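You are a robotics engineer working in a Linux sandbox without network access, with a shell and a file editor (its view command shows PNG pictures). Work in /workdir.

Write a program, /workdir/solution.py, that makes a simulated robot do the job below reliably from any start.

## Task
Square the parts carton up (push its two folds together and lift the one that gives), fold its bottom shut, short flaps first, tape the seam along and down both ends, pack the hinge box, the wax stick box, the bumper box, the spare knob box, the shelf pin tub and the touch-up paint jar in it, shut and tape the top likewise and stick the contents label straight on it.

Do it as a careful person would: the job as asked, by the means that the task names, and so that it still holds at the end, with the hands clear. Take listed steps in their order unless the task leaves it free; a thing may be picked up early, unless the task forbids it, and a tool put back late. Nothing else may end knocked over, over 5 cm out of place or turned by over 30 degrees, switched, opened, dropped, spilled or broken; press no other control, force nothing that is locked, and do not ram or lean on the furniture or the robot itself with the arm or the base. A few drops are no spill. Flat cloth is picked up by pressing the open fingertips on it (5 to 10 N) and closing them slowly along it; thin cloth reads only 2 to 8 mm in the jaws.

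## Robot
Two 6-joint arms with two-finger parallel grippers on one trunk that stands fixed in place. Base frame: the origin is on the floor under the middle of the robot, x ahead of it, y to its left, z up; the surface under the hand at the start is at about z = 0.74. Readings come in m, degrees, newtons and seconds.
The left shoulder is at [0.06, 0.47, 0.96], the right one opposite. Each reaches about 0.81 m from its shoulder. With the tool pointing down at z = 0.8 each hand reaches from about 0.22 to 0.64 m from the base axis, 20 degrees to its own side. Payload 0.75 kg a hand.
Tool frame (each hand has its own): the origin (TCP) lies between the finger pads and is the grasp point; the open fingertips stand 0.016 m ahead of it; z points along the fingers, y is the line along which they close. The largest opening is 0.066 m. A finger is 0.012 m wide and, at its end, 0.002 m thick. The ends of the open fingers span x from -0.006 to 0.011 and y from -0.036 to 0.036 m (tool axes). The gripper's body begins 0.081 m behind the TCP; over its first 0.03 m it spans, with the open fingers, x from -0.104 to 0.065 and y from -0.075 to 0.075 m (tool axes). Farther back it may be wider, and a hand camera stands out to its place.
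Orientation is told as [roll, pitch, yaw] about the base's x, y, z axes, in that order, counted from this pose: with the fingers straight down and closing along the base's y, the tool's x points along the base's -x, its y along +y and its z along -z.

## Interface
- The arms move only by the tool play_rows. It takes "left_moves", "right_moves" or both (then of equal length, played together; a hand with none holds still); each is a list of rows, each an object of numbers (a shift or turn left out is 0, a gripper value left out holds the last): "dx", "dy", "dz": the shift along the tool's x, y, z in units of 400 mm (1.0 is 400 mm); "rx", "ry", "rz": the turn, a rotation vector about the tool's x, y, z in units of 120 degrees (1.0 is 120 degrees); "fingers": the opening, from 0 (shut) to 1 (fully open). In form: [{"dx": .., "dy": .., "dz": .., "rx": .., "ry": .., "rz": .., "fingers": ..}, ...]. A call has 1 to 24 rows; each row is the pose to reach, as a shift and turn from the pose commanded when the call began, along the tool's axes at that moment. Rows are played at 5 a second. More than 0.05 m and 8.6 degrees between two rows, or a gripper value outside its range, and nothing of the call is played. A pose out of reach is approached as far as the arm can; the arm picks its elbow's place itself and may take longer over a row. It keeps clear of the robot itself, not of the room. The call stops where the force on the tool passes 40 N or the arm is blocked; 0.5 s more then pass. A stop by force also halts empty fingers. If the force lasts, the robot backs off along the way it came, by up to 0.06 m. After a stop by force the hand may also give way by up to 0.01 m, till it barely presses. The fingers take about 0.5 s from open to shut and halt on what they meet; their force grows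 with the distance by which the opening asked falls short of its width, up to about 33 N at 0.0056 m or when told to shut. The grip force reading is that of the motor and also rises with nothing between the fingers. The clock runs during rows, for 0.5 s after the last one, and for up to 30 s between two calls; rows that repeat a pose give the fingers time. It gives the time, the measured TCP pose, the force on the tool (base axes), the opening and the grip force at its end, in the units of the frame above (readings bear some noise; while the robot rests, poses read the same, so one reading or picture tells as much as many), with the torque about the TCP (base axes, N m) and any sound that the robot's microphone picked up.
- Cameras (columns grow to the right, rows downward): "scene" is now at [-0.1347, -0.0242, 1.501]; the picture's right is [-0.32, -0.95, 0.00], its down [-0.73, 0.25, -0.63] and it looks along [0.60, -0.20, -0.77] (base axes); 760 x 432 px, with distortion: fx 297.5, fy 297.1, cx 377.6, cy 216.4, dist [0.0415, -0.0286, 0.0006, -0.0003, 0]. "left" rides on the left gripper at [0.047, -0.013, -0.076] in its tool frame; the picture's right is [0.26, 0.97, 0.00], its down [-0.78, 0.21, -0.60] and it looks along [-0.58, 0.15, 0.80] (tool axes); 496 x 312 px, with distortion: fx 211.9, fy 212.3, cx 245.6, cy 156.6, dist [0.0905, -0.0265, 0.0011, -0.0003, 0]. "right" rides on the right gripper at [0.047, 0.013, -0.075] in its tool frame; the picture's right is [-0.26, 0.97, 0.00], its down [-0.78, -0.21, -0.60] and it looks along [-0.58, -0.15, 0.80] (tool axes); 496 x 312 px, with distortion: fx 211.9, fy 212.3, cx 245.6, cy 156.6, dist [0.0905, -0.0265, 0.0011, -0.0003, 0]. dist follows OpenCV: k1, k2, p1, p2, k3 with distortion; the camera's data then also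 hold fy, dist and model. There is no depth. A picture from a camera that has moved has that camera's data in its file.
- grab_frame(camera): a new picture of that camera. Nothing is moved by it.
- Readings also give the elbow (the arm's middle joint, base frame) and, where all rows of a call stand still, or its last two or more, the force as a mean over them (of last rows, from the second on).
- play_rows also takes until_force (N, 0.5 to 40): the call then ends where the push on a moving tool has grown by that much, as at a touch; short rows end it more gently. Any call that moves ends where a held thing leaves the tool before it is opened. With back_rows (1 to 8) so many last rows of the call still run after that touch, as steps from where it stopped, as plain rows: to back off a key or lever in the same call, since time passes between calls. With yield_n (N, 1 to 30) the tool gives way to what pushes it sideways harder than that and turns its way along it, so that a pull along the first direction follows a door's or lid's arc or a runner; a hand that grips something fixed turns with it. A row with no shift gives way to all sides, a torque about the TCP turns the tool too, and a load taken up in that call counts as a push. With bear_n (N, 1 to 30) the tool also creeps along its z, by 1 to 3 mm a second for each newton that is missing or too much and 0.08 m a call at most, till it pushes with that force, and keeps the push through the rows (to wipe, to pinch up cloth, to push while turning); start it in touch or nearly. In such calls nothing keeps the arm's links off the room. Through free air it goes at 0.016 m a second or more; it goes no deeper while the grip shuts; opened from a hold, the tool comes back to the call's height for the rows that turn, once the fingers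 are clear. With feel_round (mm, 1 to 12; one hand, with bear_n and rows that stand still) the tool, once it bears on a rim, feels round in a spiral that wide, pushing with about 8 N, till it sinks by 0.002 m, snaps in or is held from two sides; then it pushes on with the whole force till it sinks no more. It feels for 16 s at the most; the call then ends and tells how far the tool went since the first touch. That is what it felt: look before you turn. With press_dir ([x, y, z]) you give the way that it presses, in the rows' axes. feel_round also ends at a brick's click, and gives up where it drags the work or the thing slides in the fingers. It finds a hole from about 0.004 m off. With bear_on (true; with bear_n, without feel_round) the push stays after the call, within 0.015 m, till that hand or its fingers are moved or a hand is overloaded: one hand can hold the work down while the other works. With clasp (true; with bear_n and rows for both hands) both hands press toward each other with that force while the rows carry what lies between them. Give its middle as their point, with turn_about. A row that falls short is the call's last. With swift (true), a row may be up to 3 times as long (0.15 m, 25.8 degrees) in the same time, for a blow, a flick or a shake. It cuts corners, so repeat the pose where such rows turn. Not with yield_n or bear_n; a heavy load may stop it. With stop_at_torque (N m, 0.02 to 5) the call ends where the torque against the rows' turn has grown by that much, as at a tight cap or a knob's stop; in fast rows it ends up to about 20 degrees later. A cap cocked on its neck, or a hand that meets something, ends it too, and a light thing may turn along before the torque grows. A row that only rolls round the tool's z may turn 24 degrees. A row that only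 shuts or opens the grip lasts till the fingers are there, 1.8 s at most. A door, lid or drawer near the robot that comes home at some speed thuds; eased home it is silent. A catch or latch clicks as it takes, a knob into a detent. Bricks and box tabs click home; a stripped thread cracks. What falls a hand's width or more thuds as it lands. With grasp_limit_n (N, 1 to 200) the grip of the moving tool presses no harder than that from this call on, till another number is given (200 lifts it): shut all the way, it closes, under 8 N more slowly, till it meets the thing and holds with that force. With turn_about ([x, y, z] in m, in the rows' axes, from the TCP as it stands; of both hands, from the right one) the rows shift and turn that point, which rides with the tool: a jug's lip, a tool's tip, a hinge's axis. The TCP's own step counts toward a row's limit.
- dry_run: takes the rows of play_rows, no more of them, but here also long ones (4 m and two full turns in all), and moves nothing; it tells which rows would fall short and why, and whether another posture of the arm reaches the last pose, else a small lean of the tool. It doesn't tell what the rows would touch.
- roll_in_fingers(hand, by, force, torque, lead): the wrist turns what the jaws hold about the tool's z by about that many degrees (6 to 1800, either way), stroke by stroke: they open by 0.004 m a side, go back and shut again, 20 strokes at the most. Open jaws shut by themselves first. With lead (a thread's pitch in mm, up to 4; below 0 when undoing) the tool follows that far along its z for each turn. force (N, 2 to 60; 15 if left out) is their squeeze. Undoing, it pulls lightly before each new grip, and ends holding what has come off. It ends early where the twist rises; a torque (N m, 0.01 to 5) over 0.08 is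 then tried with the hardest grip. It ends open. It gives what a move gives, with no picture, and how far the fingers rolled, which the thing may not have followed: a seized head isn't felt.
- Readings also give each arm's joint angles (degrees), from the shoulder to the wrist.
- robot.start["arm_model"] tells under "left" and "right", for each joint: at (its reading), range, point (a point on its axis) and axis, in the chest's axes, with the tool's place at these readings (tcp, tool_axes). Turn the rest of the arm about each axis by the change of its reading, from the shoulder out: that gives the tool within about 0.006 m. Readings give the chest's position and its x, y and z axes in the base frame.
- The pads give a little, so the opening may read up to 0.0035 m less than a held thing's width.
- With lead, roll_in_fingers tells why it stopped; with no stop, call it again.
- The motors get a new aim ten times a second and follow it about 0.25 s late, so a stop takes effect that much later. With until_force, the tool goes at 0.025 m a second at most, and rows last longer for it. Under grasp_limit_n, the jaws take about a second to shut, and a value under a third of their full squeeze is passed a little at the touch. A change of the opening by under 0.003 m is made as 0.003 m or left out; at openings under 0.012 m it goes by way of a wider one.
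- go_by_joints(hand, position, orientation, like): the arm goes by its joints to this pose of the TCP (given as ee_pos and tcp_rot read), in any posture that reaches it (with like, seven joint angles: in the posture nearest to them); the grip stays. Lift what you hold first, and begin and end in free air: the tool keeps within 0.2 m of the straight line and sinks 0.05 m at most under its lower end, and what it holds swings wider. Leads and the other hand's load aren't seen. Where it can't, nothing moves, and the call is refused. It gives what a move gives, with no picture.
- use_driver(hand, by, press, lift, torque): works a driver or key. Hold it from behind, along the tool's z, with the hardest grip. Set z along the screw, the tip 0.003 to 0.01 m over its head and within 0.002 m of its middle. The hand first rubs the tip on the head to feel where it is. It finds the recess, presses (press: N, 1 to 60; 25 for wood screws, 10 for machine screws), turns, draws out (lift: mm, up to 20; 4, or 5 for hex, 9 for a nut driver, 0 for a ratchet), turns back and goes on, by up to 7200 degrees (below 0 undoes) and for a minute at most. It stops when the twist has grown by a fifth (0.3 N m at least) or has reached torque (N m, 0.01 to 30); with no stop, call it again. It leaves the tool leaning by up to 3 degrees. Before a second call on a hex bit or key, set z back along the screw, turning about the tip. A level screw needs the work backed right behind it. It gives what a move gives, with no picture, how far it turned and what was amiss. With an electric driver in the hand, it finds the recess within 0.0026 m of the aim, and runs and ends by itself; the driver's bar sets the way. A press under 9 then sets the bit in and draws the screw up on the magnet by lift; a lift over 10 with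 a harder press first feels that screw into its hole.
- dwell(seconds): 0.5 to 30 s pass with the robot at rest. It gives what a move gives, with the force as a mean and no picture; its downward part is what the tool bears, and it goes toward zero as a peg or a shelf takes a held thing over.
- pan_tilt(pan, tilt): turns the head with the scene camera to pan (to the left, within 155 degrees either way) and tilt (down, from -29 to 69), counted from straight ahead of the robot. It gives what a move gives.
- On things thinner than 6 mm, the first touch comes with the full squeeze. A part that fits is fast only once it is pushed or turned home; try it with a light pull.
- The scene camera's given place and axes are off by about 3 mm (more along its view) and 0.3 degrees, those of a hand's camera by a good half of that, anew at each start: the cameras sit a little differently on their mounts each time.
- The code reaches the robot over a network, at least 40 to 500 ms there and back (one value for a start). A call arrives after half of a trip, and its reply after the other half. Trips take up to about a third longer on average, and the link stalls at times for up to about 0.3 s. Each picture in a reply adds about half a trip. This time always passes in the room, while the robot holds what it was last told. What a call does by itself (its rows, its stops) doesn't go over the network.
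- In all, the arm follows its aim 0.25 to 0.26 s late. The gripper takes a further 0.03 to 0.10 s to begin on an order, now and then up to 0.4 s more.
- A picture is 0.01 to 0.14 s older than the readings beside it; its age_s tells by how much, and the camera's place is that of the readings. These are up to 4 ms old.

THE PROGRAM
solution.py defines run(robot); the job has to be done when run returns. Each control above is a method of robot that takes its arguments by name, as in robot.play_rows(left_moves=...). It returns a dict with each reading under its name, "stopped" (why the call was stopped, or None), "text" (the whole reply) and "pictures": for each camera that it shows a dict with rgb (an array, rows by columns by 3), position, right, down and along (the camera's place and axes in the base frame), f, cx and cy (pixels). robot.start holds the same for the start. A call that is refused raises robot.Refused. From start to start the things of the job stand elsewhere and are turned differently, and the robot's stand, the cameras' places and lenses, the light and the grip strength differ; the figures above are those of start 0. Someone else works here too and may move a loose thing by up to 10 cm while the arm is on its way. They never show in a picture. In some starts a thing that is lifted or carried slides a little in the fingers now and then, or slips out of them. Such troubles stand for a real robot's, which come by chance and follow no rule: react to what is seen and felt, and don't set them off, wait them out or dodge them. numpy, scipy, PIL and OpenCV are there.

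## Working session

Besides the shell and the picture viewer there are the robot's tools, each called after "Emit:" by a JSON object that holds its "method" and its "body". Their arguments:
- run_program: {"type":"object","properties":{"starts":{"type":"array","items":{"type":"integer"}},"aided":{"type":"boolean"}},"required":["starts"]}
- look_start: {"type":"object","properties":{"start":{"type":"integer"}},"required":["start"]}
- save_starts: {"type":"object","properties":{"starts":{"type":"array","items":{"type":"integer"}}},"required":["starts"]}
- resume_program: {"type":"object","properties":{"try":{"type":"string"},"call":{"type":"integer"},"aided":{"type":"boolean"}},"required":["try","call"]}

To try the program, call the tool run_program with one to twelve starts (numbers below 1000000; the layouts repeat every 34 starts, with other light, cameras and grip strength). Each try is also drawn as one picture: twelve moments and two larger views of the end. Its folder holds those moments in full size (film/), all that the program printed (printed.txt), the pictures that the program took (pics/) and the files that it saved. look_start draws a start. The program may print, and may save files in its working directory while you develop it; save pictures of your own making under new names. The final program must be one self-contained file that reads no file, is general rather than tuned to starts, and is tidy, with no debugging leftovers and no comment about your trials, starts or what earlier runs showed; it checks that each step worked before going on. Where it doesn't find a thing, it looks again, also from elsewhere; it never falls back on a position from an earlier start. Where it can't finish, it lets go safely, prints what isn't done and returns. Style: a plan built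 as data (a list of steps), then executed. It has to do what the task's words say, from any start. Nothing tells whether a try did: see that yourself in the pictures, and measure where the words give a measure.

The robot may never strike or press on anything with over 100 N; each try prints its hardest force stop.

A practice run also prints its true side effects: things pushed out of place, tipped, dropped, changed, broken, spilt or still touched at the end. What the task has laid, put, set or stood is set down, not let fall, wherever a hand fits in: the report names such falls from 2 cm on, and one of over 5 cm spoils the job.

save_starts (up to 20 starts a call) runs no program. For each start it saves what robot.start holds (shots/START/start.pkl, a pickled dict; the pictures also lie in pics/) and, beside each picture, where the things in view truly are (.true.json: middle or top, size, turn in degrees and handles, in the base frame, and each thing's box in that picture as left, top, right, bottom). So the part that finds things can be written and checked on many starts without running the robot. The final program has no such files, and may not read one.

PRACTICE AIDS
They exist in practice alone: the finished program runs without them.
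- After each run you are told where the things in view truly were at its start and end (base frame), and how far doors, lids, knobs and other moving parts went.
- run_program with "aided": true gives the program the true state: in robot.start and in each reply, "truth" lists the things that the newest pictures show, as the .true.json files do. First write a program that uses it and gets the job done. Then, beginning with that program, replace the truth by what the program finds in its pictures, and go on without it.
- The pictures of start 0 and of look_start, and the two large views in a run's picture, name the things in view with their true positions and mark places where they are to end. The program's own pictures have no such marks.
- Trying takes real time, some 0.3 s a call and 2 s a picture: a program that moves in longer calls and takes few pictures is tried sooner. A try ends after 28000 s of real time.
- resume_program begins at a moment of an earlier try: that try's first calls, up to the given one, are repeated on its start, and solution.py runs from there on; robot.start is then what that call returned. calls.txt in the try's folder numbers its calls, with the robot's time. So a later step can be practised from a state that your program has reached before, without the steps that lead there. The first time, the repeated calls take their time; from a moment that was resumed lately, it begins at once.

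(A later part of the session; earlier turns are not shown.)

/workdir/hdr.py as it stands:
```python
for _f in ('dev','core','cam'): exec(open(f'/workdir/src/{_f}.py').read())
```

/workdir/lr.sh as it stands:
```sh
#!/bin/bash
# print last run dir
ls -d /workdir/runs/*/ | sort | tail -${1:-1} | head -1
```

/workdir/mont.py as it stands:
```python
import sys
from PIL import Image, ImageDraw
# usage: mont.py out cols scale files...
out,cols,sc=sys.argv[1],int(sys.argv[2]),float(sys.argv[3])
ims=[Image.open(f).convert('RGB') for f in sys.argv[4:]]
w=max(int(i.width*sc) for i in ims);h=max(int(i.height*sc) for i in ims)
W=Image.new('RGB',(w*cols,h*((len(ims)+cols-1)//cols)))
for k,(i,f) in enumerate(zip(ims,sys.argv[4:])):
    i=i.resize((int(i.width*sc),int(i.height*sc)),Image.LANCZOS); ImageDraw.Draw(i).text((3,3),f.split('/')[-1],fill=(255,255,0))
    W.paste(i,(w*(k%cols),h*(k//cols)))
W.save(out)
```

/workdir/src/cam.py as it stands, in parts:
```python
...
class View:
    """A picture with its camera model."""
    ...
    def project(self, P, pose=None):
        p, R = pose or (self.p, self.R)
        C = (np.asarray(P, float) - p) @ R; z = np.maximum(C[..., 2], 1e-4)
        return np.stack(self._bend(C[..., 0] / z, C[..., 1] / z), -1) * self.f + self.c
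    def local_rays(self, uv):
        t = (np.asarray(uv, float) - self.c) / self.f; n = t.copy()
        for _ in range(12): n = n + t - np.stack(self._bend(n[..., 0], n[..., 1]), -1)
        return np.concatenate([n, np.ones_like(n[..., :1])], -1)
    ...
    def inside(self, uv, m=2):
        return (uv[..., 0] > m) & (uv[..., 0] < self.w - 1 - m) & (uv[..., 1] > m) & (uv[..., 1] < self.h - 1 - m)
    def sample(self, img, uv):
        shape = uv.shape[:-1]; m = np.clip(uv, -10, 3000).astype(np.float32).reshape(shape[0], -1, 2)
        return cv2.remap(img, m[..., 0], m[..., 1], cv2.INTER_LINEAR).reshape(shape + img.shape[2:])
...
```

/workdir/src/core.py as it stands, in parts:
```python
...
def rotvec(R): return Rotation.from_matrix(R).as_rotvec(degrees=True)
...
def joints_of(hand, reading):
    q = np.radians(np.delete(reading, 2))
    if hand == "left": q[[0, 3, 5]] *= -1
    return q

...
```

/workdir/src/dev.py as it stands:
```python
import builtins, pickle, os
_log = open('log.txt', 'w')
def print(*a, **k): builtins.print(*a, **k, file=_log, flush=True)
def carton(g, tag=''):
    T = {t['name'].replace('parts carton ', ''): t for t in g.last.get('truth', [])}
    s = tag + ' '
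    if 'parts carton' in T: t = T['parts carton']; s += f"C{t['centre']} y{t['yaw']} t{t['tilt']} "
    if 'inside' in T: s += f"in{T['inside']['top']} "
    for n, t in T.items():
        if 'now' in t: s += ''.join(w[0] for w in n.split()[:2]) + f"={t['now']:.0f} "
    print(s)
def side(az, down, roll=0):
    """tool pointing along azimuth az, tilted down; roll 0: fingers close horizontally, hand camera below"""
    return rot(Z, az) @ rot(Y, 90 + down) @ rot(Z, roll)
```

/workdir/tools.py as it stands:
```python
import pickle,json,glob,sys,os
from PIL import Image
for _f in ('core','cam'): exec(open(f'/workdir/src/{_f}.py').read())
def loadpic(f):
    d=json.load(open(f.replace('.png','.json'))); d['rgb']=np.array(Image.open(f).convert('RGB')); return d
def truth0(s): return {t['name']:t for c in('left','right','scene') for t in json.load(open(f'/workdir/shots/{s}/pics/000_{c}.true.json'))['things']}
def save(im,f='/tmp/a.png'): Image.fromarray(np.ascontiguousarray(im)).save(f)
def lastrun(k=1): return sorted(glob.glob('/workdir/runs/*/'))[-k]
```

```bash
cd /workdir; cat > ana3.py <<'E'
exec(open('tools.py').read())
def blueness(rgb):
    f=rgb.astype(np.float32)+4; return np.log(f[...,2]/f[...,0])
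def rect_pts(c,sz,n=30):
    P=[];N=[]
    for ax in (0,1):
        for s in(-1,1):
            t=np.linspace(-.46,.46,n)*sz[1-ax];p=np.zeros((n,3));p[:,ax]=s*sz[ax]/2;p[:,1-ax]=t;p[:,:2]+=c;p[:,2]=TABLE
            P.append(p);N.append(np.tile(np.eye(3)[ax]*s,(n,1)))
    return np.vstack(P),np.vstack(N)
def find_tape(v,pose,c,sz,reach):
    P,N=rect_pts(c,sz);s=np.arange(-reach-0.012,reach+0.012,0.0005)
    G=P[:,None]+N[:,None]*s[None,:,None];uv=v.project(G,pose);B=v.sample(cv2.GaussianBlur(blueness(v.rgb),(0,0),0.6),uv);ok=v.inside(uv)&(((G-pose[0])@pose[1][:,2])>0.05)
    LUM=v.sample(v.rgb.astype(np.float32).sum(2),uv)
    out=[]
    for i in range(len(P)):
        b=np.where(ok[i],B[i],-9);k=np.argmax(np.where(LUM[i]>150,b,-9))
        if ok[i].sum()<40: continue
        base=np.percentile(B[i][ok[i]],25)
        if b[k]<0.2 or b[k]-base<0.8: continue
        th=(b[k]+base)/2;lo=hi=k
        while lo>0 and b[lo]>th: lo-=1
        while hi<len(s)-1 and b[hi]>th: hi+=1
        if lo<5 or hi>len(s)-6 or not ok[i,lo-5] or not ok[i,hi+5] or max(b[lo-5],b[hi+5])>base+0.4: continue
        a=s[lo]+(th-b[lo])/(b[lo+1]-b[lo])*.0005;e=s[hi]-(th-b[hi])/(b[hi-1]-b[hi])*.0005
        if not 0.008<e-a<0.018: continue
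        out.append((*v.project(P[i]+N[i]*(a+e)/2,pose),*N[i,:2],e-a))
    return np.array(out).reshape(-1,5)
def resid(v,pose,obs,c,sz):
    d=v.local_rays(obs[:,:2])@pose[1].T;t=(TABLE-pose[0][2])/d[:,2];Q=pose[0]+d*t[:,None]
    return (((Q[:,:2]-c)*obs[:,2:4]).sum(1)-np.abs(obs[:,2:4])@sz/2)/t*v.f[0]/np.hypot(1,(d[:,:2]*obs[:,2:4]).sum(1)/d[:,2])
def grav(h,q):
    out=np.zeros(6)
    def U(q):
        p,R,e,w=fk(h,q,True);return 9.81*(0.8*e[2]*0.7+0.7*(e[2]+w[2])/2+0.9*(w+R@vec(-0.015,0,0.08))[2])
    for j in range(6):
        d=np.zeros(6);d[j]=1e-5;out[j]=-(U(q+d)-U(q))/1e-5
    return out
for st in (0,13,4):
    L,S=pickle.load(open(f'runs/008_start{st}/log.pkl','rb'))
    v=View(L[0][1]);c=vec(0.48,-0.345-0.05*(st==4));sz=vec(.33,.44)
    for it in range(2):
        o=find_tape(v,(v.p,v.R),c,sz,0.03);x=least_squares(lambda x:resid(v,(v.p,v.R),o,x[:2],x[2:]),np.r_[c,sz],loss='soft_l1').x;c,sz=x[:2],x[2:]
    print('scene rect',x,len(o),np.median(o[:,4]))
    for h in('right','left'):
        D=[]
        for hh,pic,r in L:
            if hh!=h: continue
            v=View(pic);q=joints_of(h,r[h+'_joint angles']);p,R=fk(h,q);D.append((v,q,R.T@(v.p-p),R.T@v.R,grav(h,q)))
        def pose(d,x,mode):
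            v,q,cp,cR,g=d;dq=x[:6].copy()
            if mode>=1: dq+=x[6:12]*g
            if mode>=2: dq+=x[12:18]*np.tanh(g/0.03)
            p,R=fk(h,q+np.radians(dq));return p+R@(cp+x[22:25]/1000),R@cR@Rotation.from_rotvec(x[25:28],degrees=True).as_matrix()
        x=np.zeros(28);W=np.r_[[.1]*6,[.3]*6,[.3]*6,[.1,.1,.1,.1],[.5]*3,[5]*3]
        for mode,reach in ((0,.04),(0,.02),(1,.012),(2,.012)):
            O=[find_tape(d[0],pose(d,x,max(0,mode-1)),c+x[18:20]/1000,sz,reach) for d in D]
            f=lambda x:np.r_[np.concatenate([resid(d[0],pose(d,x,mode),o,c+x[18:20]/1000,sz+x[20:22]/1000) for d,o in zip(D,O)]),x*W]
            x=least_squares(f,x,loss='soft_l1').x;r=f(x)[:-28]
            if reach<.03: print(st,h,mode,len(r),'med px',np.median(np.abs(r)).round(2),'rms',np.sqrt(np.mean(np.clip(r,-5,5)**2)).round(2),*[x[6*i:6*i+6].round(2) for i in range(mode+1)],'rect',(np.r_[c,sz]+x[18:22]/1000),'cam',x[22:].round(1))
E
python3 ana3.py
```

```text
scene rect [-0.5981 -0.3394 -1.8271  0.4378] 87 0.014859743218519739
0 right 0 386 med px 0.08 rms 0.3 [-0.35 -0.29  0.56  1.08 -1.89 -0.51] rect [-0.5959 -0.2864 -1.8282  0.4322] cam [-3.2  0.3  3.9 -0.   0.   0. ]
0 right 1 386 med px 0.06 rms 0.15 [-0.39  0.71 -0.39  1.06 -1.98 -0.57] [-0.   -0.06  0.13 -0.78 -0.61  0.23] rect [-0.5941 -0.2895 -1.829   0.4322] cam [-2.7  0.2  1.2  0.   0.   0. ]
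0 right 2 384 med px 0.06 rms 0.13 [-0.39  0.72 -0.45  1.06 -1.98 -0.58] [-0.   -0.06  0.14 -0.83 -0.61 -0.26] [ 0.    0.08 -0.05 -0.01 -0.01  0.04] rect [-0.5938 -0.2903 -1.8291  0.4322] cam [-2.8  0.2  1.1  0.   0.   0. ]
0 left 0 309 med px 0.09 rms 0.13 [ 0.29 -0.12  0.33 -0.55 -3.31 -3.01] rect [-0.5881 -0.3394 -1.8309  0.4378] cam [ 3.8  1.4 -1.  -0.   0.  -0. ]
0 left 1 308 med px 0.05 rms 0.08 [-0.31  1.23 -0.41 -0.8  -3.21 -3.74] [-0.   -0.15  0.37  0.36 -0.29  1.27] rect [-0.5972 -0.3394 -1.8275  0.4378] cam [ 1.3  0.  -0.2  0.  -0.  -0. ]
0 left 2 307 med px 0.05 rms 0.09 [-0.27  1.09 -0.47 -0.8  -3.27 -3.65] [ 0.   -0.15  0.4  -0.2   0.11  1.22] [-0.    0.12 -0.05  0.07 -0.14 -0.01] rect [-0.5967 -0.3394 -1.8278  0.4378] cam [ 1.  -0.2  0.   0.  -0.  -0. ]
scene rect [-0.3701 -0.3503 -1.3637  0.4391] 86 0.01433315486123321
13 right 0 441 med px 0.05 rms 0.18 [ 0.17  0.43 -0.65 -0.81 -0.12  2.57] rect [-0.3639 -0.3503 -1.3664  0.4391] cam [ 1.7  0.2 -1.5  0.   0.1  0.1]
13 right 1 445 med px 0.06 rms 0.18 [ 0.19  0.33 -0.58 -0.82 -0.1   2.6 ] [ 0.   -0.01 -0.    0.18  0.14  0.24] rect [-0.3641 -0.3503 -1.3664  0.4391] cam [ 1.7  0.2 -1.  -0.   0.1  0.1]
13 right 2 444 med px 0.05 rms 0.17 [ 0.2   0.29 -0.59 -0.83 -0.1   2.6 ] [ 0.   -0.01  0.01  0.17  0.06  0.46] [ 0.    0.03 -0.07  0.    0.01 -0.02] rect [-0.364  -0.3503 -1.3664  0.4391] cam [ 1.7  0.2 -1.  -0.   0.1  0.1]
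13 left 0 328 med px 0.05 rms 0.08 [ 0.33 -0.51  0.7  -0.63  1.81 -1.04] rect [-0.3721 -0.3503 -1.3627  0.4391] cam [ 0.9  1.9 -1.   0.1  0.1  0. ]
13 left 1 329 med px 0.03 rms 0.06 [ 0.12  0.94  1.37 -0.71  1.89 -1.34] [ 0.   -0.14 -0.18  0.03  0.02  0.18] rect [-0.3749 -0.3503 -1.3615  0.4391] cam [ 0.3  0.9 -0.8 -0.   0.1  0. ]
13 left 2 324 med px 0.03 rms 0.08 [ 0.18  1.12  0.39 -0.66  1.87 -1.27] [-0.   -0.16  0.02 -0.1  -0.03  0.35] [ 0.    0.12  0.04 -0.05 -0.04 -0.04] rect [-0.3736 -0.3503 -1.362   0.4391] cam [ 0.1  0.9 -0.4 -0.   0.1  0.1]
scene rect [ 0.4804 -0.391   0.328   0.4377] 90 0.014010791175595172
4 right 0 1486 med px 0.14 rms 0.25 [ 1.15 -0.37  0.6  -3.77 -1.17 -5.62] rect [ 0.4804 -0.3965  0.3275  0.438 ] cam [-0.9  0.5  1.1 -0.2  0.1  0. ]
4 right 1 1489 med px 0.11 rms 0.21 [ 1.14 -0.25  0.81 -3.78 -1.23 -5.64] [ 0.    0.01 -0.07 -0.23 -0.09 -0.36] rect [ 0.4803 -0.3966  0.3274  0.4382] cam [-1.   0.5 -0.3 -0.1  0.1  0. ]
4 right 2 1487 med px 0.11 rms 0.2 [ 1.14 -0.22  0.72 -3.78 -1.23 -5.64] [-0.    0.01 -0.07 -0.25 -0.13 -0.91] [ 0.   -0.02  0.08  0.    0.01  0.04] rect [ 0.4804 -0.3966  0.3275  0.4382] cam [-1.   0.5 -0.3 -0.1  0.1  0. ]
4 left 0 799 med px 0.13 rms 0.2 [-0.57 -0.2   0.41  1.86  1.82 -2.1 ] rect [ 0.4734 -0.3922  0.3282  0.4366] cam [-0.5  1.3 -0.3  0.   0.  -0. ]
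4 left 1 779 med px 0.09 rms 0.16 [-0.61 -0.1   0.17  1.79  1.84 -2.15] [ 0.   -0.01  0.05  0.3   0.04 -0.29] rect [ 0.4728 -0.3927  0.3279  0.4368] cam [-0.5  1.1  0.3  0.   0.  -0. ]
4 left 2 782 med px 0.1 rms 0.15 [-0.64 -0.24  0.31  1.77  1.81 -2.15] [ 0.   -0.01  0.02  0.31  0.26  1.42] [ 0.   -0.03  0.03  0.03 -0.04 -0.12] rect [ 0.4729 -0.3934  0.3286  0.4365] cam [-0.7  1.3  0.9  0.   0.  -0. ]
```

```bash
cd /workdir; cat > ana4.py <<'E'
exec(open('tools.py').read())
def jac(h,q):
    p,R=fk(h,q);J=np.zeros((6,6))
    for j in range(6):
        d=np.zeros(6);d[j]=1e-5;p2,R2=fk(h,q+d);J[:3,j]=(p2-p)/1e-5;J[3:,j]=np.radians(rotvec(R2@R.T))/1e-5
    return J
def feats(h,q):
    p,R,e,w=fk(h,q,True);out=np.zeros((6,4))
    def U(q):
        p,R,e,w=fk(h,q,True);return vec(e[2],w[2]-e[2],R[2,2],R[2,0])
    for j in range(6):
        d=np.zeros(6);d[j]=1e-5;out[j]=-(U(q+d)-U(q))/1e-5
    return out
for st in (0,13,4):
  L,S=pickle.load(open(f'runs/008_start{st}/log.pkl','rb'))
  for hh in ('right','left'):
    rows=[]
    for h,cmd,s in S:
        if h!=hh: continue
        for r in s[1:] or s:
            q=ik(h,np.array(r[h+'_ee_pos']),rpy(r[h+'_tcp_rot']),near=joints_of(h,r[h+'_joint angles']));qc=ik(h,*cmd,near=q)
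            rows.append((np.degrees(q-qc),jac(h,q).T@np.r_[r[h+'_contact_force'],r[h+'_ft_torque']],feats(h,q)))
    D,T,F=map(np.array,zip(*rows))
    for j in range(6):
        A=np.c_[T[:,j],np.ones(len(T)),F[:,j]];x=np.linalg.lstsq(A,D[:,j],rcond=1e-4)[0]
        if hh=='right' or st==0: print(st,hh,j,'kp',round(57.3/x[0]),x[1:].round(2),'res',(D[:,j]-A@x).std().round(2),'tau',T[:,j].mean().round(2),T[:,j].std().round(2))
E
python3 ana4.py
```

```text
0 right 0 kp 757 [-0.06  0.    0.    0.    0.  ] res 0.24 tau -0.05 0.98
0 right 1 kp -348 [ 2.96  0.76 -8.46 -0.37  0.35] res 0.79 tau 0.36 1.21
0 right 2 kp 409 [ 1.13  0.   -3.99  0.44 -0.13] res 0.3 tau -0.17 3.31
0 right 3 kp -886 [ 0.16 -0.    0.   -0.49  0.  ] res 0.25 tau 0.04 0.36
0 right 4 kp -914 [ 0.15 -0.    0.   -0.34  0.06] res 0.27 tau -0.18 2.14
0 right 5 kp 17 [-0.05  0.    0.    0.   -0.07] res 0.38 tau 0.0 0.03
0 left 0 kp -2601 [0.06 0.   0.   0.   0.  ] res 0.1 tau -0.31 0.86
0 left 1 kp 416 [ 3.58 -7.46 -7.29 -0.74 -0.14] res 0.45 tau 0.55 1.24
0 left 2 kp 841 [-3.35 -0.   11.59  0.52  0.09] res 0.28 tau -0.27 2.13
0 left 3 kp 127 [-0.25  0.    0.   -0.19  0.24] res 0.17 tau 0.04 0.16
0 left 4 kp 1425 [ 0.14 -0.    0.   -0.41 -0.13] res 0.26 tau -0.12 1.74
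0 left 5 kp 23 [ 0.02  0.    0.    0.   -0.42] res 0.23 tau -0.01 0.04
13 right 0 kp 1053 [-0.11  0.    0.    0.    0.  ] res 0.32 tau -0.03 0.86
13 right 1 kp -513 [  3.43  -0.12 -10.36  -0.62   0.32] res 0.81 tau 0.35 0.98
13 right 2 kp 434 [ 1.28 -0.   -4.24  0.59 -0.11] res 0.3 tau -0.16 2.88
13 right 3 kp -689 [ 0.24  0.    0.   -0.84 -0.06] res 0.28 tau 0.03 0.31
13 right 4 kp -1825 [ 0.08  0.    0.   -0.46  0.07] res 0.32 tau -0.21 1.95
13 right 5 kp 15 [-0.09  0.    0.    0.   -0.05] res 0.45 tau -0.0 0.03
4 right 0 kp 921 [-0.06  0.    0.    0.    0.  ] res 0.19 tau -0.03 0.87
4 right 1 kp -394 [ 2.23  0.62 -5.18 -0.5   0.37] res 0.79 tau 0.34 0.97
4 right 2 kp 478 [ 0.99 -0.   -3.88  0.5  -0.08] res 0.26 tau -0.18 2.92
4 right 3 kp -725 [ 0.08  0.    0.   -0.12 -0.01] res 0.25 tau 0.03 0.32
4 right 4 kp -1356 [ 0.21 -0.    0.   -0.27  0.04] res 0.23 tau -0.21 1.98
4 right 5 kp 25 [ 0.01  0.    0.    0.   -0.03] res 0.28 tau -0.0 0.04
```

```bash
cd /workdir; cat > src/core.py <<'E'
import cv2
import numpy as np
from scipy import ndimage
from scipy.optimize import least_squares, minimize
from scipy.spatial.transform import Rotation

# ---------------------------------------------------------------- geometry

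X, Y, Z = np.eye(3)
TABLE = 0.74
DOWN = np.diag([-1.0, 1.0, -1.0])
HANDS = ("left", "right")


class Trouble(Exception):
    """A step could not be done."""


class OutOfReach(Trouble):
    """The arm cannot take that pose."""


def vec(*a):
    return np.array(a, float)


def unit(v):
    return np.asarray(v, float) / np.linalg.norm(v)


def rot(axis, degrees):
    return Rotation.from_rotvec(unit(axis) * np.radians(degrees)).as_matrix()


def turn_of(R):
    """Rotation vector of R, in degrees."""
    return Rotation.from_matrix(R).as_rotvec(degrees=True)


def turned(vector):
    return Rotation.from_rotvec(vector, degrees=True).as_matrix()


def heading(degrees):
    return vec(np.cos(np.radians(degrees)), np.sin(np.radians(degrees)), 0)


def azimuth(v):
    return float(np.degrees(np.arctan2(v[1], v[0])))


def wrap(degrees, period=360.0):
    return (degrees + period / 2) % period - period / 2


def frame(z, y):
    """Tool axes with the fingers along z, closing along y."""
    z = unit(z)
    y = unit(y - np.dot(y, z) * z)
    return np.column_stack([np.cross(y, z), y, z])


def aim(az, down, roll=0.0):
    """Tool axes pointing toward azimuth az and down; at roll 0 the hand camera is underneath."""
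    return rot(Z, az) @ rot(Y, 90 + down) @ rot(Z, roll)


def between(a, b, k):
    return a[0] + (b[0] - a[0]) * k, a[1] @ turned(turn_of(a[1].T @ b[1]) * k)


def steps_needed(a, b, step, turn):
    far = max(np.linalg.norm(b[0] - a[0]) / step, np.linalg.norm(turn_of(a[1].T @ b[1])) / turn)
    return max(1, int(np.ceil(far - 1e-6)))


# ---------------------------------------------------------------- arm kinematics

SHOULDER = {"left": vec(0.06, 0.47, 0.96), "right": vec(0.06, -0.47, 0.96)}
ELBOW = vec(0.0595, 0.0, 0.3)
UPPER_ARM, ELBOW_LEAN = np.linalg.norm(ELBOW), np.arctan2(ELBOW[0], ELBOW[2])
FOREARM, WRIST_TO_TCP = 0.3, 0.1997
JOINT_RANGE = np.radians([[-175, 175], [-104, 70], [2, 178], [-175, 175], [-105, 126], [-175, 175]])
JOINT_FRICTION = np.radians([0.17, 1.0, 0.5, 0.15, 0.23, 0.2])
JOINT_STIFFNESS = vec(170, 230, 200, 60, 110, 25)


def about_z(a):
    c, s = np.cos(a), np.sin(a)
    return np.array([[c, -s, 0], [s, c, 0], [0, 0, 1]])


def about_y(a):
    c, s = np.cos(a), np.sin(a)
    return np.array([[c, 0, s], [0, 1, 0], [-s, 0, c]])


def chain(hand, q):
    """Point and axis of each joint, and the tool pose."""
    R0 = about_z(q[0])
    R1 = R0 @ about_y(q[1])
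    R2 = R1 @ about_y(q[2])
    R3 = R2 @ about_z(q[3])
    R = R3 @ about_y(q[4]) @ about_z(q[5])
    shoulder = SHOULDER[hand]
    elbow = shoulder + R1 @ ELBOW
    wrist = elbow + FOREARM * R2[:, 2]
    points = np.array([shoulder, shoulder, elbow, wrist, wrist, wrist])
    axes = np.array([Z, R0[:, 1], R0[:, 1], R2[:, 2], R3[:, 1], R[:, 2]])
    return points, axes, (wrist + WRIST_TO_TCP * R[:, 2], R)


def fk(hand, q):
    return chain(hand, q)[2]


def ik(hand, p, R, near=None):
    """Joint angles for a tool pose, in the wrist posture nearest to `near`."""
    w = p - WRIST_TO_TCP * R[:, 2] - SHOULDER[hand]
    cosine = (w @ w - UPPER_ARM ** 2 - FOREARM ** 2) / (2 * UPPER_ARM * FOREARM)
    if abs(cosine) > 1:
        raise OutOfReach(f"the {hand} arm does not reach {np.round(p, 3)}")
    bend = np.arccos(cosine)
    q0 = np.arctan2(w[1], w[0])
    q1 = (np.arctan2(np.hypot(w[0], w[1]), w[2]) - ELBOW_LEAN
          - np.arctan2(FOREARM * np.sin(bend), UPPER_ARM + FOREARM * cosine))
    q2 = bend + ELBOW_LEAN
    W = (about_z(q0) @ about_y(q1 + q2)).T @ R
    q3, q4, q5 = np.arctan2(W[1, 2], W[0, 2]), np.arccos(np.clip(W[2, 2], -1, 1)), np.arctan2(W[2, 1], -W[2, 0])
    q = vec(q0, q1, q2, q3, q4, q5)
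    if near is None:
        return q
    flipped = vec(q0, q1, q2, q3 - np.copysign(np.pi, q3), -q4, q5 - np.copysign(np.pi, q5))
    return min((q, flipped), key=lambda s: np.abs(s - near).sum())


def joint_margin(q):
    """Degrees left to the nearest joint limit, full stretch or straight wrist."""
    left = min((q - JOINT_RANGE[:, 0]).min(), (JOINT_RANGE[:, 1] - q).min(), q[2] - ELBOW_LEAN - 0.12, abs(q[4]) - 0.1)
    return float(np.degrees(left))


def joint_torques(hand, q, force, at):
    points, axes, _ = chain(hand, q)
    return np.cross(axes, at - points) @ force


def sag(hand, q, load):
    """How far the soft joints give under the arm's own weight and a load (newtons, place in the tool frame)."""
    points, axes, (p, R) = chain(hand, q)
    own = (joint_torques(hand, q, -5.5 * Z, points[2]) * [0, 1, 0, 0, 0, 0]
           + joint_torques(hand, q, -6.9 * Z, (points[2] + points[3]) / 2) * [0, 1, 1, 0, 0, 0]
           + joint_torques(hand, q, -8.8 * Z, points[3] + 0.08 * R[:, 2]))
    give = np.radians(own * [0, 0.2, 0.17, 0, 0, 0] + [0, -0.72, -0.58, 0, 0, 0])
    return give + joint_torques(hand, q, -load[0] * Z, p + R @ load[1]) / JOINT_STIFFNESS


# ---------------------------------------------------------------- motion

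NO_LOAD = (0.0, np.zeros(3))


class Arm:
    """One arm's state. Poses are true ones: the readings corrected by the calibrated joint offsets."""

    def __init__(self, hand, reply):
        self.hand = hand
        self.offset = np.zeros(6)
        self.load = NO_LOAD
        self.read(reply)
        self.resync()

    def read(self, reply):
        hand = self.hand
        angles = np.radians(np.delete(reply[hand + "_joint angles"], 2))
        self.angles = angles * ([-1, 1, 1, -1, 1, -1] if hand == "left" else 1)
        self.reading = (np.array(reply[hand + "_ee_pos"], float),
                        Rotation.from_euler("xyz", reply[hand + "_tcp_rot"], degrees=True).as_matrix() @ DOWN)
        self.opening = reply[hand + "_opening"]
        self.force = np.array(reply[hand + "_contact_force"], float)

    def resync(self):
        """Take the measured pose as the commanded one, as the robot does after a stop."""
        self.sent = self.reading
        self.goal = self.q
        self.trim = np.zeros(6)

    def corrected(self, offset):
        (p0, R0), (p1, R1) = fk(self.hand, self.angles), fk(self.hand, self.angles + offset)
        return self.reading[0] + p1 - p0, R1 @ R0.T @ self.reading[1]

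    @property
    def pose(self):
        return self.corrected(self.offset)

    @property
    def q(self):
        rough = self.angles + self.offset
        try:
            fine = ik(self.hand, *self.pose, near=rough)
        except OutOfReach:
            return rough
        return fine if np.abs(fine - rough).max() < 0.006 else rough

    @property
    def target(self):
        return fk(self.hand, self.goal)

    def command(self, q, lead):
        """The pose to send so that the soft joints come to q; lead overcomes their friction."""
        c = q - self.offset - sag(self.hand, q, self.load) + self.trim + lead * JOINT_FRICTION
        c[2] = max(c[2], ELBOW_LEAN + 0.08)
        return fk(self.hand, np.clip(c, JOINT_RANGE[:, 0] + 0.01, JOINT_RANGE[:, 1] - 0.01))

    def commands(self, path, start):
        lead, out = np.zeros(6), []
        for before, q in zip([start] + path, path):
            lead = np.clip(lead + (q - before) / np.radians(0.12), -1, 1)
            out.append(self.command(q, lead))
        return out + [out[-1], self.command(path[-1], np.zeros(6))]

    def joints_along(self, poses):
        path, q = [], self.goal
        for p, R in poses:
            before, q = q, ik(self.hand, p, R, near=q)
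            if np.abs(q - before).max() > 0.9 or np.any(q < JOINT_RANGE[:, 0]) or np.any(q > JOINT_RANGE[:, 1]):
                raise OutOfReach(f"the {self.hand} arm's joints cannot follow to {np.round(p, 3)}")
            path.append(q)
        return path


class Rig:
    """Moves both arms and takes pictures."""

    def __init__(self, robot):
        self.robot = robot
        self.arm = {hand: Arm(hand, robot.start) for hand in HANDS}
        self.reply = robot.start
        self.camera_fix = {name: np.zeros(6) for name in ("scene",) + HANDS}

    def call(self, name, **arguments):
        reply = getattr(self.robot, name)(**arguments)
        if "left_ee_pos" in reply:
            self.reply = reply
            for arm in self.arm.values():
                arm.read(reply)
        return reply

    def pose(self, hand):
        return self.arm[hand].pose

    def target(self, hand):
        return self.arm[hand].target

    def send(self, poses, fingers, **options):
        """Play commanded poses (hand: list); False if the robot stopped or fell short."""
        rows = {hand: [] for hand in poses}
        for k in range(len(next(iter(poses.values())))):
            last = {hand: rows[hand][-1] if k else self.arm[hand].sent for hand in poses}
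            n = max(steps_needed(last[hand], poses[hand][k], 0.048, 8.3) for hand in poses)
            for hand in poses:
                rows[hand] += [between(last[hand], poses[hand][k], (i + 1) / n) for i in range(n)]
        for first in range(0, len(next(iter(rows.values()))), 24):
            moves = {}
            for hand in rows:
                p0, R0 = self.arm[hand].sent
                moves[hand + "_moves"] = [
                    dict(zip(("dx", "dy", "dz", "rx", "ry", "rz"),
                             np.r_[R0.T @ (p - p0) / 0.4, turn_of(R0.T @ R) / 120].tolist()),
                         **({} if fingers.get(hand) is None else {"fingers": float(fingers[hand])}))
                    for p, R in rows[hand][first:first + 24]]
            reply = self.call("play_rows", **moves, **options)
            halted = bool(reply["stopped"]) or "now the measured one" in reply["text"]
            for hand in rows:
                if halted:
                    self.arm[hand].resync()
                else:
                    self.arm[hand].sent = rows[hand][first:first + 24][-1]
            if halted:
                return False
        return True

    def follow(self, paths, fingers=None, start=None, **options):
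        """Follow joint paths (hand: list of joint vectors) of equal length."""
        poses = {hand: self.arm[hand].commands(path, (start or {}).get(hand, self.arm[hand].goal))
                 for hand, path in paths.items()}
        for hand, path in paths.items():
            self.arm[hand].goal = path[-1]
        return self.send(poses, fingers or {}, **options)

    def trace(self, ways, step=0.03, turn=6.5, fingers=None, **options):
        """Move straight through waypoints (hand: list of poses), both hands in step."""
        dense = {hand: [] for hand in ways}
        for k in range(len(next(iter(ways.values())))):
            last = {hand: ways[hand][k - 1] if k else self.target(hand) for hand in ways}
            n = max(steps_needed(last[hand], ways[hand][k], step, turn) for hand in ways)
            for hand in ways:
                dense[hand] += [between(last[hand], ways[hand][k], (i + 1) / n) for i in range(n)]
        return self.follow({hand: self.arm[hand].joints_along(dense[hand]) for hand in ways}, fingers, **options)

    def go(self, hand, p=None, R=None, fingers=None, **options):
        now = self.target(hand)
        pose = (now[0] if p is None else np.asarray(p, float), now[1] if R is None else R)
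        return self.trace({hand: [pose]}, fingers={hand: fingers}, **options)

    def shift(self, hand, by, **options):
        return self.go(hand, self.target(hand)[0] + by, **options)

    def swing_path(self, hand, q, least=1):
        q0 = self.arm[hand].goal
        n = max(least, int(np.degrees(np.abs(q - q0).max()) / 9) + 1)
        while True:
            path = [q0 + (q - q0) * k / n for k in range(n + 1)]
            poses = [fk(hand, s) for s in path]
            if all(steps_needed(a, b, 0.036, 7.0) == 1 for a, b in zip(poses, poses[1:])):
                return path[1:]
            n += 1 + n // 8

    def swing(self, poses, fingers=None, **options):
        """Move by the joints to poses (hand: pose)."""
        goals = {hand: ik(hand, *pose) for hand, pose in poses.items()}
        n = max(len(self.swing_path(hand, q)) for hand, q in goals.items())
        paths = {hand: self.swing_path(hand, q, n) for hand, q in goals.items()}
        n = max(map(len, paths.values()))
        return self.follow({hand: path + path[-1:] * (n - len(path)) for hand, path in paths.items()}, fingers, **options)

    def settle(self, hand, within=0.002, tries=3):
        """In free air: work off what is left between the target and the measured pose."""
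        arm = self.arm[hand]
        for attempt in range(tries):
            (p, R), (p1, R1) = arm.pose, arm.target
            if np.linalg.norm(p1 - p) < within and np.linalg.norm(turn_of(R1 @ R.T)) < 0.7:
                break
            q = arm.q
            arm.trim = np.clip(arm.trim + (0.8 if attempt else 0.6) * (arm.goal - q), -0.05, 0.05)
            if not self.follow({hand: [arm.goal]}, start={hand: q}):
                break

    def grip(self, hand, opening, rows=4, **options):
        """Set the fingers (0 shut, 1 open) and return their opening in metres."""
        self.send({hand: [self.arm[hand].sent] * rows}, {hand: opening}, **options)
        return self.arm[hand].opening

    def look(self, camera):
        view = View(self.call("grab_frame", camera=camera)["pictures"][camera])
        if camera in HANDS:
            view.carry(self.arm[camera].reading, self.pose(camera))
        view.p, view.R = view.adjusted(self.camera_fix[camera])
        return view
E
python3 - <<'E'
s=open('/workdir/src/cam.py').read()
E
cat > src/cam.py <<'E'


# ---------------------------------------------------------------- cameras

class View:
    """A picture with its camera model."""

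    def __init__(self, picture):
        self.rgb = np.ascontiguousarray(picture["rgb"])
        self.height, self.width = self.rgb.shape[:2]
        self.p = np.array(picture["position"], float)
        u, _, vt = np.linalg.svd(np.column_stack([picture["right"], picture["down"], picture["along"]]))
        self.R = u @ vt
        self.f = vec(picture["f"], picture.get("fy", picture["f"]))
        self.centre = vec(picture["cx"], picture["cy"])
        self.dist = np.array(picture.get("dist", np.zeros(5)), float)

    def carry(self, old, new):
        """Move the camera with its hand from one tool pose to another."""
        R = new[1] @ old[1].T
        self.p, self.R = new[0] + R @ (self.p - old[0]), R @ self.R

    def adjusted(self, fix):
        """The camera pose after a small shift (mm) and turn (degrees) on its mount."""
        return self.p + self.R @ fix[:3] / 1000, self.R @ turned(fix[3:])

    def _distort(self, x, y):
        k1, k2, p1, p2, k3 = self.dist
        r = np.minimum(x * x + y * y, 2.6)
        g = 1 + r * (k1 + r * (k2 + r * k3))
        return np.stack([x * g + 2 * p1 * x * y + p2 * (r + 2 * x * x),
                         y * g + p1 * (r + 2 * y * y) + 2 * p2 * x * y], -1)

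    def project(self, points):
        c = (np.asarray(points, float) - self.p) @ self.R
        depth = np.maximum(c[..., 2], 1e-3)
        x, y = np.clip(c[..., 0] / depth, -4, 4), np.clip(c[..., 1] / depth, -4, 4)
        return np.where(c[..., 2:] > 0.01, self._distort(x, y) * self.f + self.centre, -1000.0)

    def local_rays(self, pixels):
        wanted = (np.asarray(pixels, float) - self.centre) / self.f
        n = wanted.copy()
        for _ in range(10):
            n = n + wanted - self._distort(n[..., 0], n[..., 1])
        return np.concatenate([n, np.ones_like(n[..., :1])], -1)

    def rays(self, pixels):
        return self.local_rays(pixels) @ self.R.T

    def on_plane(self, pixels, z):
        d = self.rays(pixels)
        return self.p + d * ((z - self.p[2]) / d[..., 2:])

    def shows(self, pixels, margin=2):
        return np.all((pixels > margin) & (pixels < vec(self.width, self.height) - 1 - margin), -1)

    def sample(self, image, pixels):
        shape = pixels.shape[:-1]
        grid = np.clip(pixels, -10, 3000).astype(np.float32).reshape(shape[0], -1, 2)
        return cv2.remap(image, grid[..., 0], grid[..., 1], cv2.INTER_LINEAR).reshape(shape + image.shape[2:])

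    def top_view(self, image, xs, ys, z=TABLE):
        """The image laid on a level plane; rows follow xs, columns ys."""
        x, y = np.meshgrid(xs, ys, indexing="ij")
        return self.sample(image, self.project(np.stack([x, y, np.full_like(x, z)], -1)))


# ---------------------------------------------------------------- calibration on the taped rectangle

MARK = vec(0.328, 0.438)


def blueness(view):
    rgb = view.rgb.astype(np.float32) + 6
    return cv2.GaussianBlur(np.log(rgb[..., 2] / rgb[..., 0]), (0, 0), 0.6)


def find_mark(view):
    """Middle of the blue rectangle on the bench, from a picture that shows most of it."""
    xs, ys = np.arange(0.0, 0.95, 0.003), np.arange(-0.9, 0.25, 0.003)
    top = view.top_view(blueness(view), xs, ys)
    half = np.round(MARK / 0.006).astype(int)
    template = np.zeros(2 * half + 1, np.float32)
    template[[0, -1], :] = template[:, [0, -1]] = 1
    ridges = [np.clip(np.minimum(top - np.roll(top, 6, axis), top - np.roll(top, -6, axis)), 0, 0.8) for axis in (0, 1)]
    score = cv2.filter2D(np.maximum(*ridges), -1, template / template.sum())
    i, j = np.unravel_index(score.argmax(), score.shape)
    if score[i, j] < 0.15:
        raise Trouble("the marked work place is not in view")
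    return vec(xs[i], ys[j])


def tape_sightings(view, mark, reach):
    """Rays to the middle line of the rectangle's tape, each with the outward normal of its side."""
    across = np.arange(-reach - 0.014, reach + 0.014, 0.0005)
    blue, bright = blueness(view), view.rgb.astype(np.float32).sum(2)
    rays, normals = [], []
    for normal, along in ((X, Y), (-X, Y), (Y, X), (-Y, X)):
        middle = np.r_[mark, TABLE] + normal * np.r_[MARK / 2, 0]
        points = middle + np.linspace(-0.46, 0.46, 26)[:, None] * along * np.r_[MARK, 0]
        pixels = view.project(points[:, None] + across[:, None] * normal)
        for point, b, light, seen in zip(points, view.sample(blue, pixels), view.sample(bright, pixels), view.shows(pixels)):
            if seen.sum() < 44:
                continue
            peak = np.argmax(np.where(seen & (light > 150), b, -9))
            base = np.percentile(b[seen], 25)
            level = (b[peak] + base) / 2
            low = high = peak
            while low > 0 and b[low] > level:
                low -= 1
            while high < len(b) - 1 and b[high] > level:
                high += 1
            if b[peak] - base < 0.7 or low < 6 or high > len(b) - 7 or not seen[[low - 6, high + 6]].all():
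                continue
            if max(b[low - 6], b[high + 6]) > base + 0.4:
                continue
            start = across[low] + 0.0005 * (level - b[low]) / (b[low + 1] - b[low])
            end = across[high] - 0.0005 * (level - b[high]) / (b[high - 1] - b[high])
            if 0.008 < end - start < 0.018:
                rays.append(view.local_rays(view.project(point + normal * (start + end) / 2)))
                normals.append(normal[:2])
    return np.reshape(rays, (-1, 3)), np.reshape(normals, (-1, 2))


def tape_misfit(pose, f, mark, rays, normals):
    """Distances in pixels between the sightings and the rectangle."""
    d = rays @ pose[1].T
    t = (TABLE - pose[0][2]) / d[:, 2]
    off = ((pose[0][:2] + d[:, :2] * t[:, None] - mark) * normals).sum(1) - np.abs(normals) @ MARK / 2
    return off / t * f / np.hypot(1, (d[:, :2] * normals).sum(1) / d[:, 2])


def fit_calibration(shots, mark):
    """Joint offsets, camera mount errors and the rectangle's middle that explain the shots (camera, view, joints)."""
    slot = {"left": 0, "right": 6, "scene": 12}
    spread = np.r_[[1.0, 1.0, 1.0, 3.0, 3.0, 3.0] * 2, [2.0] * 3, [0.15] * 3, [2.0] * 3, [0.15] * 3,
                   [3.0] * 3, [0.3] * 3, 30, 30]
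    given = [(view.p, view.R) for _, view, _ in shots]

    def place(x, k):
        camera, view, q = shots[k]
        view.p, view.R = given[k]
        if camera in HANDS:
            view.carry(fk(camera, q), fk(camera, q + np.radians(x[slot[camera]:][:6])))
        view.p, view.R = view.adjusted(x[12 + slot[camera]:][:6])
        return view

    def misfit(x, seen):
        parts = []
        for k in range(len(shots)):
            view = place(x, k)
            parts.append(tape_misfit((view.p, view.R), view.f[0], mark + x[30:] / 1000, *seen[k]))
        return np.concatenate(parts + [0.6 * x / spread])

    x = np.zeros(32)
    for reach, scale in ((0.06, 6.0), (0.03, 2.0), (0.012, 0.6), (0.008, 0.4)):
        seen = [tape_sightings(place(x, k), mark + x[30:] / 1000, reach) for k in range(len(shots))]
        x = least_squares(misfit, x, args=(seen,), loss="cauchy", f_scale=scale, x_scale=spread, max_nfev=25).x
    good = np.split(np.abs(misfit(x, seen)[:-32]) < 0.8, np.cumsum([len(s[0]) for s in seen])[:-1])
    for (_, view, _), pose in zip(shots, given):
        view.p, view.R = pose
    return {"offset": {hand: np.radians(x[slot[hand]:][:6]) for hand in HANDS},
            "fix": {camera: x[12 + slot[camera]:][:6] for camera in slot},
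            "mark": mark + x[30:] / 1000,
            "support": {camera: sum(g.sum() > 12 for g, shot in zip(good, shots) if shot[0] == camera) for camera in slot}}
E
cat >> tools.py <<'E'
np.set_printoptions(precision=4,suppress=True,linewidth=170)
def joints_of(h,r): return np.radians(np.delete(r[h+'_joint angles'],2))*([-1,1,1,-1,1,-1] if h=='left' else 1)
E
python3 - <<'E'
exec(open('tools.py').read())
import time
for st in (0,13,4):
    L,S=pickle.load(open(f'runs/008_start{st}/log.pkl','rb'))
    shots=[(h,View(p),None if h=='scene' else joints_of(h,r)) for h,p,r in L]
    m=find_mark(shots[0][1]);print(m)
    for sub in (shots,shots[:7]+shots[31:37],shots[:1]+shots[7:13]+shots[37:43]):
        t=time.time();c=fit_calibration(sub,m);print(np.degrees(c['offset']['left']).round(2),np.degrees(c['offset']['right']).round(2),c['mark'],c['support'],c['fix']['scene'].round(1),round(time.time()-t,1))
print([find_mark(View(loadpic(f'shots/{s}/pics/000_scene.png'))).round(3).tolist() for s in range(20)])
E
```

```text
[ 0.48  -0.339]
[-0.1  -0.02  0.58 -0.54 -3.17 -3.35] [-0.43 -0.39  0.51  1.08 -1.83 -0.54] [ 0.483  -0.3448] {'left': np.int64(14), 'right': np.int64(30), 'scene': np.int64(1)} [ 1.3 -2.9  3.7  0.1  0.1  0.1] 9.4
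[-0.11  0.18  0.36 -0.59 -3.08 -3.28] [-0.42 -0.41  0.55  1.06 -1.84 -0.53] [ 0.4827 -0.345 ] {'left': np.int64(6), 'right': np.int64(6), 'scene': np.int64(1)} [ 1.4 -2.7  3.6  0.1  0.2  0.1] 3.7
[-0.01 -0.2   0.76 -0.53 -3.24 -3.18] [-0.52 -0.55  0.63  1.02 -2.02 -0.66] [ 0.4847 -0.3451] {'left': np.int64(6), 'right': np.int64(6), 'scene': np.int64(1)} [ 1.1 -4.4  4.7  0.1  0.1  0.1] 3.6
[ 0.474 -0.351]
[ 0.76  0.5  -0.37 -0.64  1.84 -0.65] [ 0.25  0.49 -0.63 -0.83 -0.19  2.67] [ 0.4833 -0.3465] {'left': np.int64(14), 'right': np.int64(30), 'scene': np.int64(1)} [-0.3 -3.3  4.2  0.1 -0.2  0.1] 12.6
[ 0.75  0.03  0.16 -0.48  1.75 -0.89] [ 0.41  0.64 -0.66 -0.8  -0.2   2.86] [ 0.4825 -0.3451] {'left': np.int64(6), 'right': np.int64(6), 'scene': np.int64(1)} [-0.7 -2.7  3.   0.1 -0.3  0.1] 4.0
[ 0.73  0.16  0.16 -0.56  1.87 -0.65] [ 0.51  0.73 -0.86 -0.65  0.07  2.9 ] [ 0.4806 -0.3442] {'left': np.int64(6), 'right': np.int64(6), 'scene': np.int64(1)} [-0.9 -1.4  1.4  0.1 -0.3  0.1] 4.3
[ 0.48 -0.39]
[-0.31  0.21 -0.24  1.78  1.73 -1.75] [ 1.23 -0.43  0.65 -3.76 -1.18 -5.57] [ 0.4802 -0.3959] {'left': np.int64(14), 'right': np.int64(30), 'scene': np.int64(1)} [ 1.5 -0.5  1.2  0.   0.2  0.1] 12.4
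[-0.34  0.11 -0.13  1.73  1.62 -1.84] [ 1.21 -0.45  0.72 -3.78 -1.17 -5.52] [ 0.4797 -0.3964] {'left': np.int64(6), 'right': np.int64(6), 'scene': np.int64(1)} [ 1.9 -0.3  0.9 -0.   0.2  0.1] 3.6
[-0.32  0.31 -0.3   1.81  1.87 -1.92] [ 1.4  -0.04  0.37 -3.69 -0.99 -5.49] [ 0.4785 -0.3944] {'left': np.int64(6), 'right': np.int64(6), 'scene': np.int64(1)} [ 0.3  0.1 -0.1 -0.   0.2  0.1] 3.6
[[0.477, -0.339], [0.486, -0.342], [0.435, -0.384], [0.477, -0.297], [0.48, -0.39], [0.48, -0.345], [0.474, -0.342], [0.474, -0.243], [0.483, -0.348], [0.468, -0.243], [0.477, -0.336], [0.471, -0.237], [0.48, -0.342], [0.474, -0.351], [0.489, -0.348], [0.48, -0.246], [0.471, -0.351], [0.483, -0.345], [0.438, -0.441], [0.477, -0.237]]
```

```bash
cd /workdir
python3 - <<'E'
exec(open('tools.py').read())
rng=np.random.default_rng(0)
v=View(loadpic('shots/0/pics/000_right.png'))
d=pickle.load(open('shots/0/start.pkl','rb'))
def mount(h):
    a=Arm(h,d);w=View(d['pictures'][h]);p,R=a.reading;return R.T@(w.p-p),R.T@w.R,(w.rgb.astype(int).sum(2)>200)
pts=[];nr=[]
for n,al in((X,Y),(-X,Y),(Y,X),(-Y,X)):
    for t in np.linspace(-.46,.46,10): pts.append(n*np.r_[MARK/2,0]+t*al*np.r_[MARK,0]);nr.append(n[:2])
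pts=np.array(pts);nr=np.array(nr)
spread=np.r_[1,1,1,3,3,3,[2.]*3,[.15]*3,4,4]
for h in HANDS:
    cp,cR,free=mount(h);free=ndimage.binary_erosion(ndimage.binary_closing(free,iterations=6),iterations=8)
    def cam(q,x):
        p,R=fk(h,q+np.radians(x[:6]));v.p,v.R=p+R@cp,R@cR;v.p,v.R=v.adjusted(x[6:12]);return v.p,v.R
    C=[]
    while len(C)<500:
        p=vec(rng.uniform(.26,.52),rng.uniform(-.6,-.15) if h=='right' else rng.uniform(-.12,.1),rng.uniform(.93,1.08)).round(2)
        a=(int(rng.integers(-18,18))*10,int(rng.integers(2,10))*10,int(rng.integers(-12,12))*10)
        try:q=ik(h,p,aim(*a))
        except Trouble: continue
        if joint_margin(q)<14 or abs(q[3])>1.3 or abs(q[5])>2.2: continue
        H=[]
        for m in (vec(.48,-.345,.74),vec(.43,-.445,.74),vec(.48,-.245,.74)):
            cam(q,np.zeros(14));uv=v.project(pts+m);ok=v.shows(uv);ok[ok]=free[uv[ok,1].astype(int),uv[ok,0].astype(int)];ok&=np.linalg.norm(pts+m-v.p,axis=1)<.7
            rays=v.local_rays(uv[ok]);f=lambda x:tape_misfit(cam(q,x),212,m[:2]+x[12:]/1000,rays,nr[ok])
            J=np.array([(f(e*1e-3)-f(e*0))/1e-3 for e in np.eye(14)]).T/0.5;H.append(J.T@J)
        C.append((p,a,np.array(H),q))
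    W=[]
    for p,a,_,q in C[:60]:
        q=ik(h,p-[0,0,.15],aim(*a)) if np.linalg.norm(p-[0,0,.15]-.2*aim(*a)[:,2]-SHOULDER[h])<.6 else q
        P,A,(t,R)=chain(h,q);t=t+0.1*R[:,0];J=np.zeros((3,14));J[:,:6]=np.cross(A,t-P).T*17.45;J[:2,12:]=-np.eye(2);W.append(J.T@J)
    W=np.mean(W,0);S=[];cost=lambda S:np.mean([np.trace(W@np.linalg.inv(np.diag(spread**-2.)+sum(C[i][2][m] for i in S))) for m in range(3)])
    for it in range(21):
        if len(S)==7:S.pop(0)
        S.append(min((i for i in range(len(C)) if i not in S),key=lambda i:cost(S+[i])))
    S.sort(key=lambda i:C[i][3][5])
    print(h,np.sqrt(cost(S)),[(tuple(C[i][0].tolist()),C[i][1]) for i in S])
    print([np.degrees(C[i][3]).round().astype(int).tolist() for i in S])
E
```

```text
left 0.7050971635776618 [((0.28, -0.11, 0.96), (-100, 70, -110)), ((0.33, -0.03, 0.96), (-80, 40, -110)), ((0.36, -0.05, 0.98), (-130, 20, -110)), ((0.29, -0.12, 0.94), (-10, 20, 110)), ((0.32, 0.09, 0.94), (-180, 70, -90)), ((0.28, -0.09, 0.93), (-50, 60, 90)), ((0.51, -0.0, 0.94), (-40, 50, 80))]
[[-66, 49, 35, -11, 80, -75], [-55, 20, 97, -51, 25, -46], [-42, 51, 50, -71, 85, -10], [-85, 52, 55, 74, 71, 8], [-49, 32, 69, -15, 92, 42], [-72, 34, 70, 15, 49, 61], [-48, 38, 65, 8, 38, 68]]
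right 0.5155177806551828 [((0.27, -0.59, 0.94), (130, 70, 40)), ((0.49, -0.56, 0.94), (90, 40, 30)), ((0.28, -0.26, 0.96), (170, 80, 110)), ((0.29, -0.57, 1.03), (60, 40, 110)), ((0.29, -0.44, 1.0), (-50, 40, -100)), ((0.51, -0.16, 0.94), (-20, 90, 60)), ((0.46, -0.28, 0.96), (110, 40, -120))]
[[-34, -4, 121, 5, 82, -126], [-29, 33, 78, 42, 97, -95], [39, -3, 113, 8, 76, -24], [-57, -11, 122, 43, 95, -13], [48, -25, 141, -50, 80, 15], [35, 42, 48, 0, 90, 115], [6, 25, 89, 48, 85, 123]]
```

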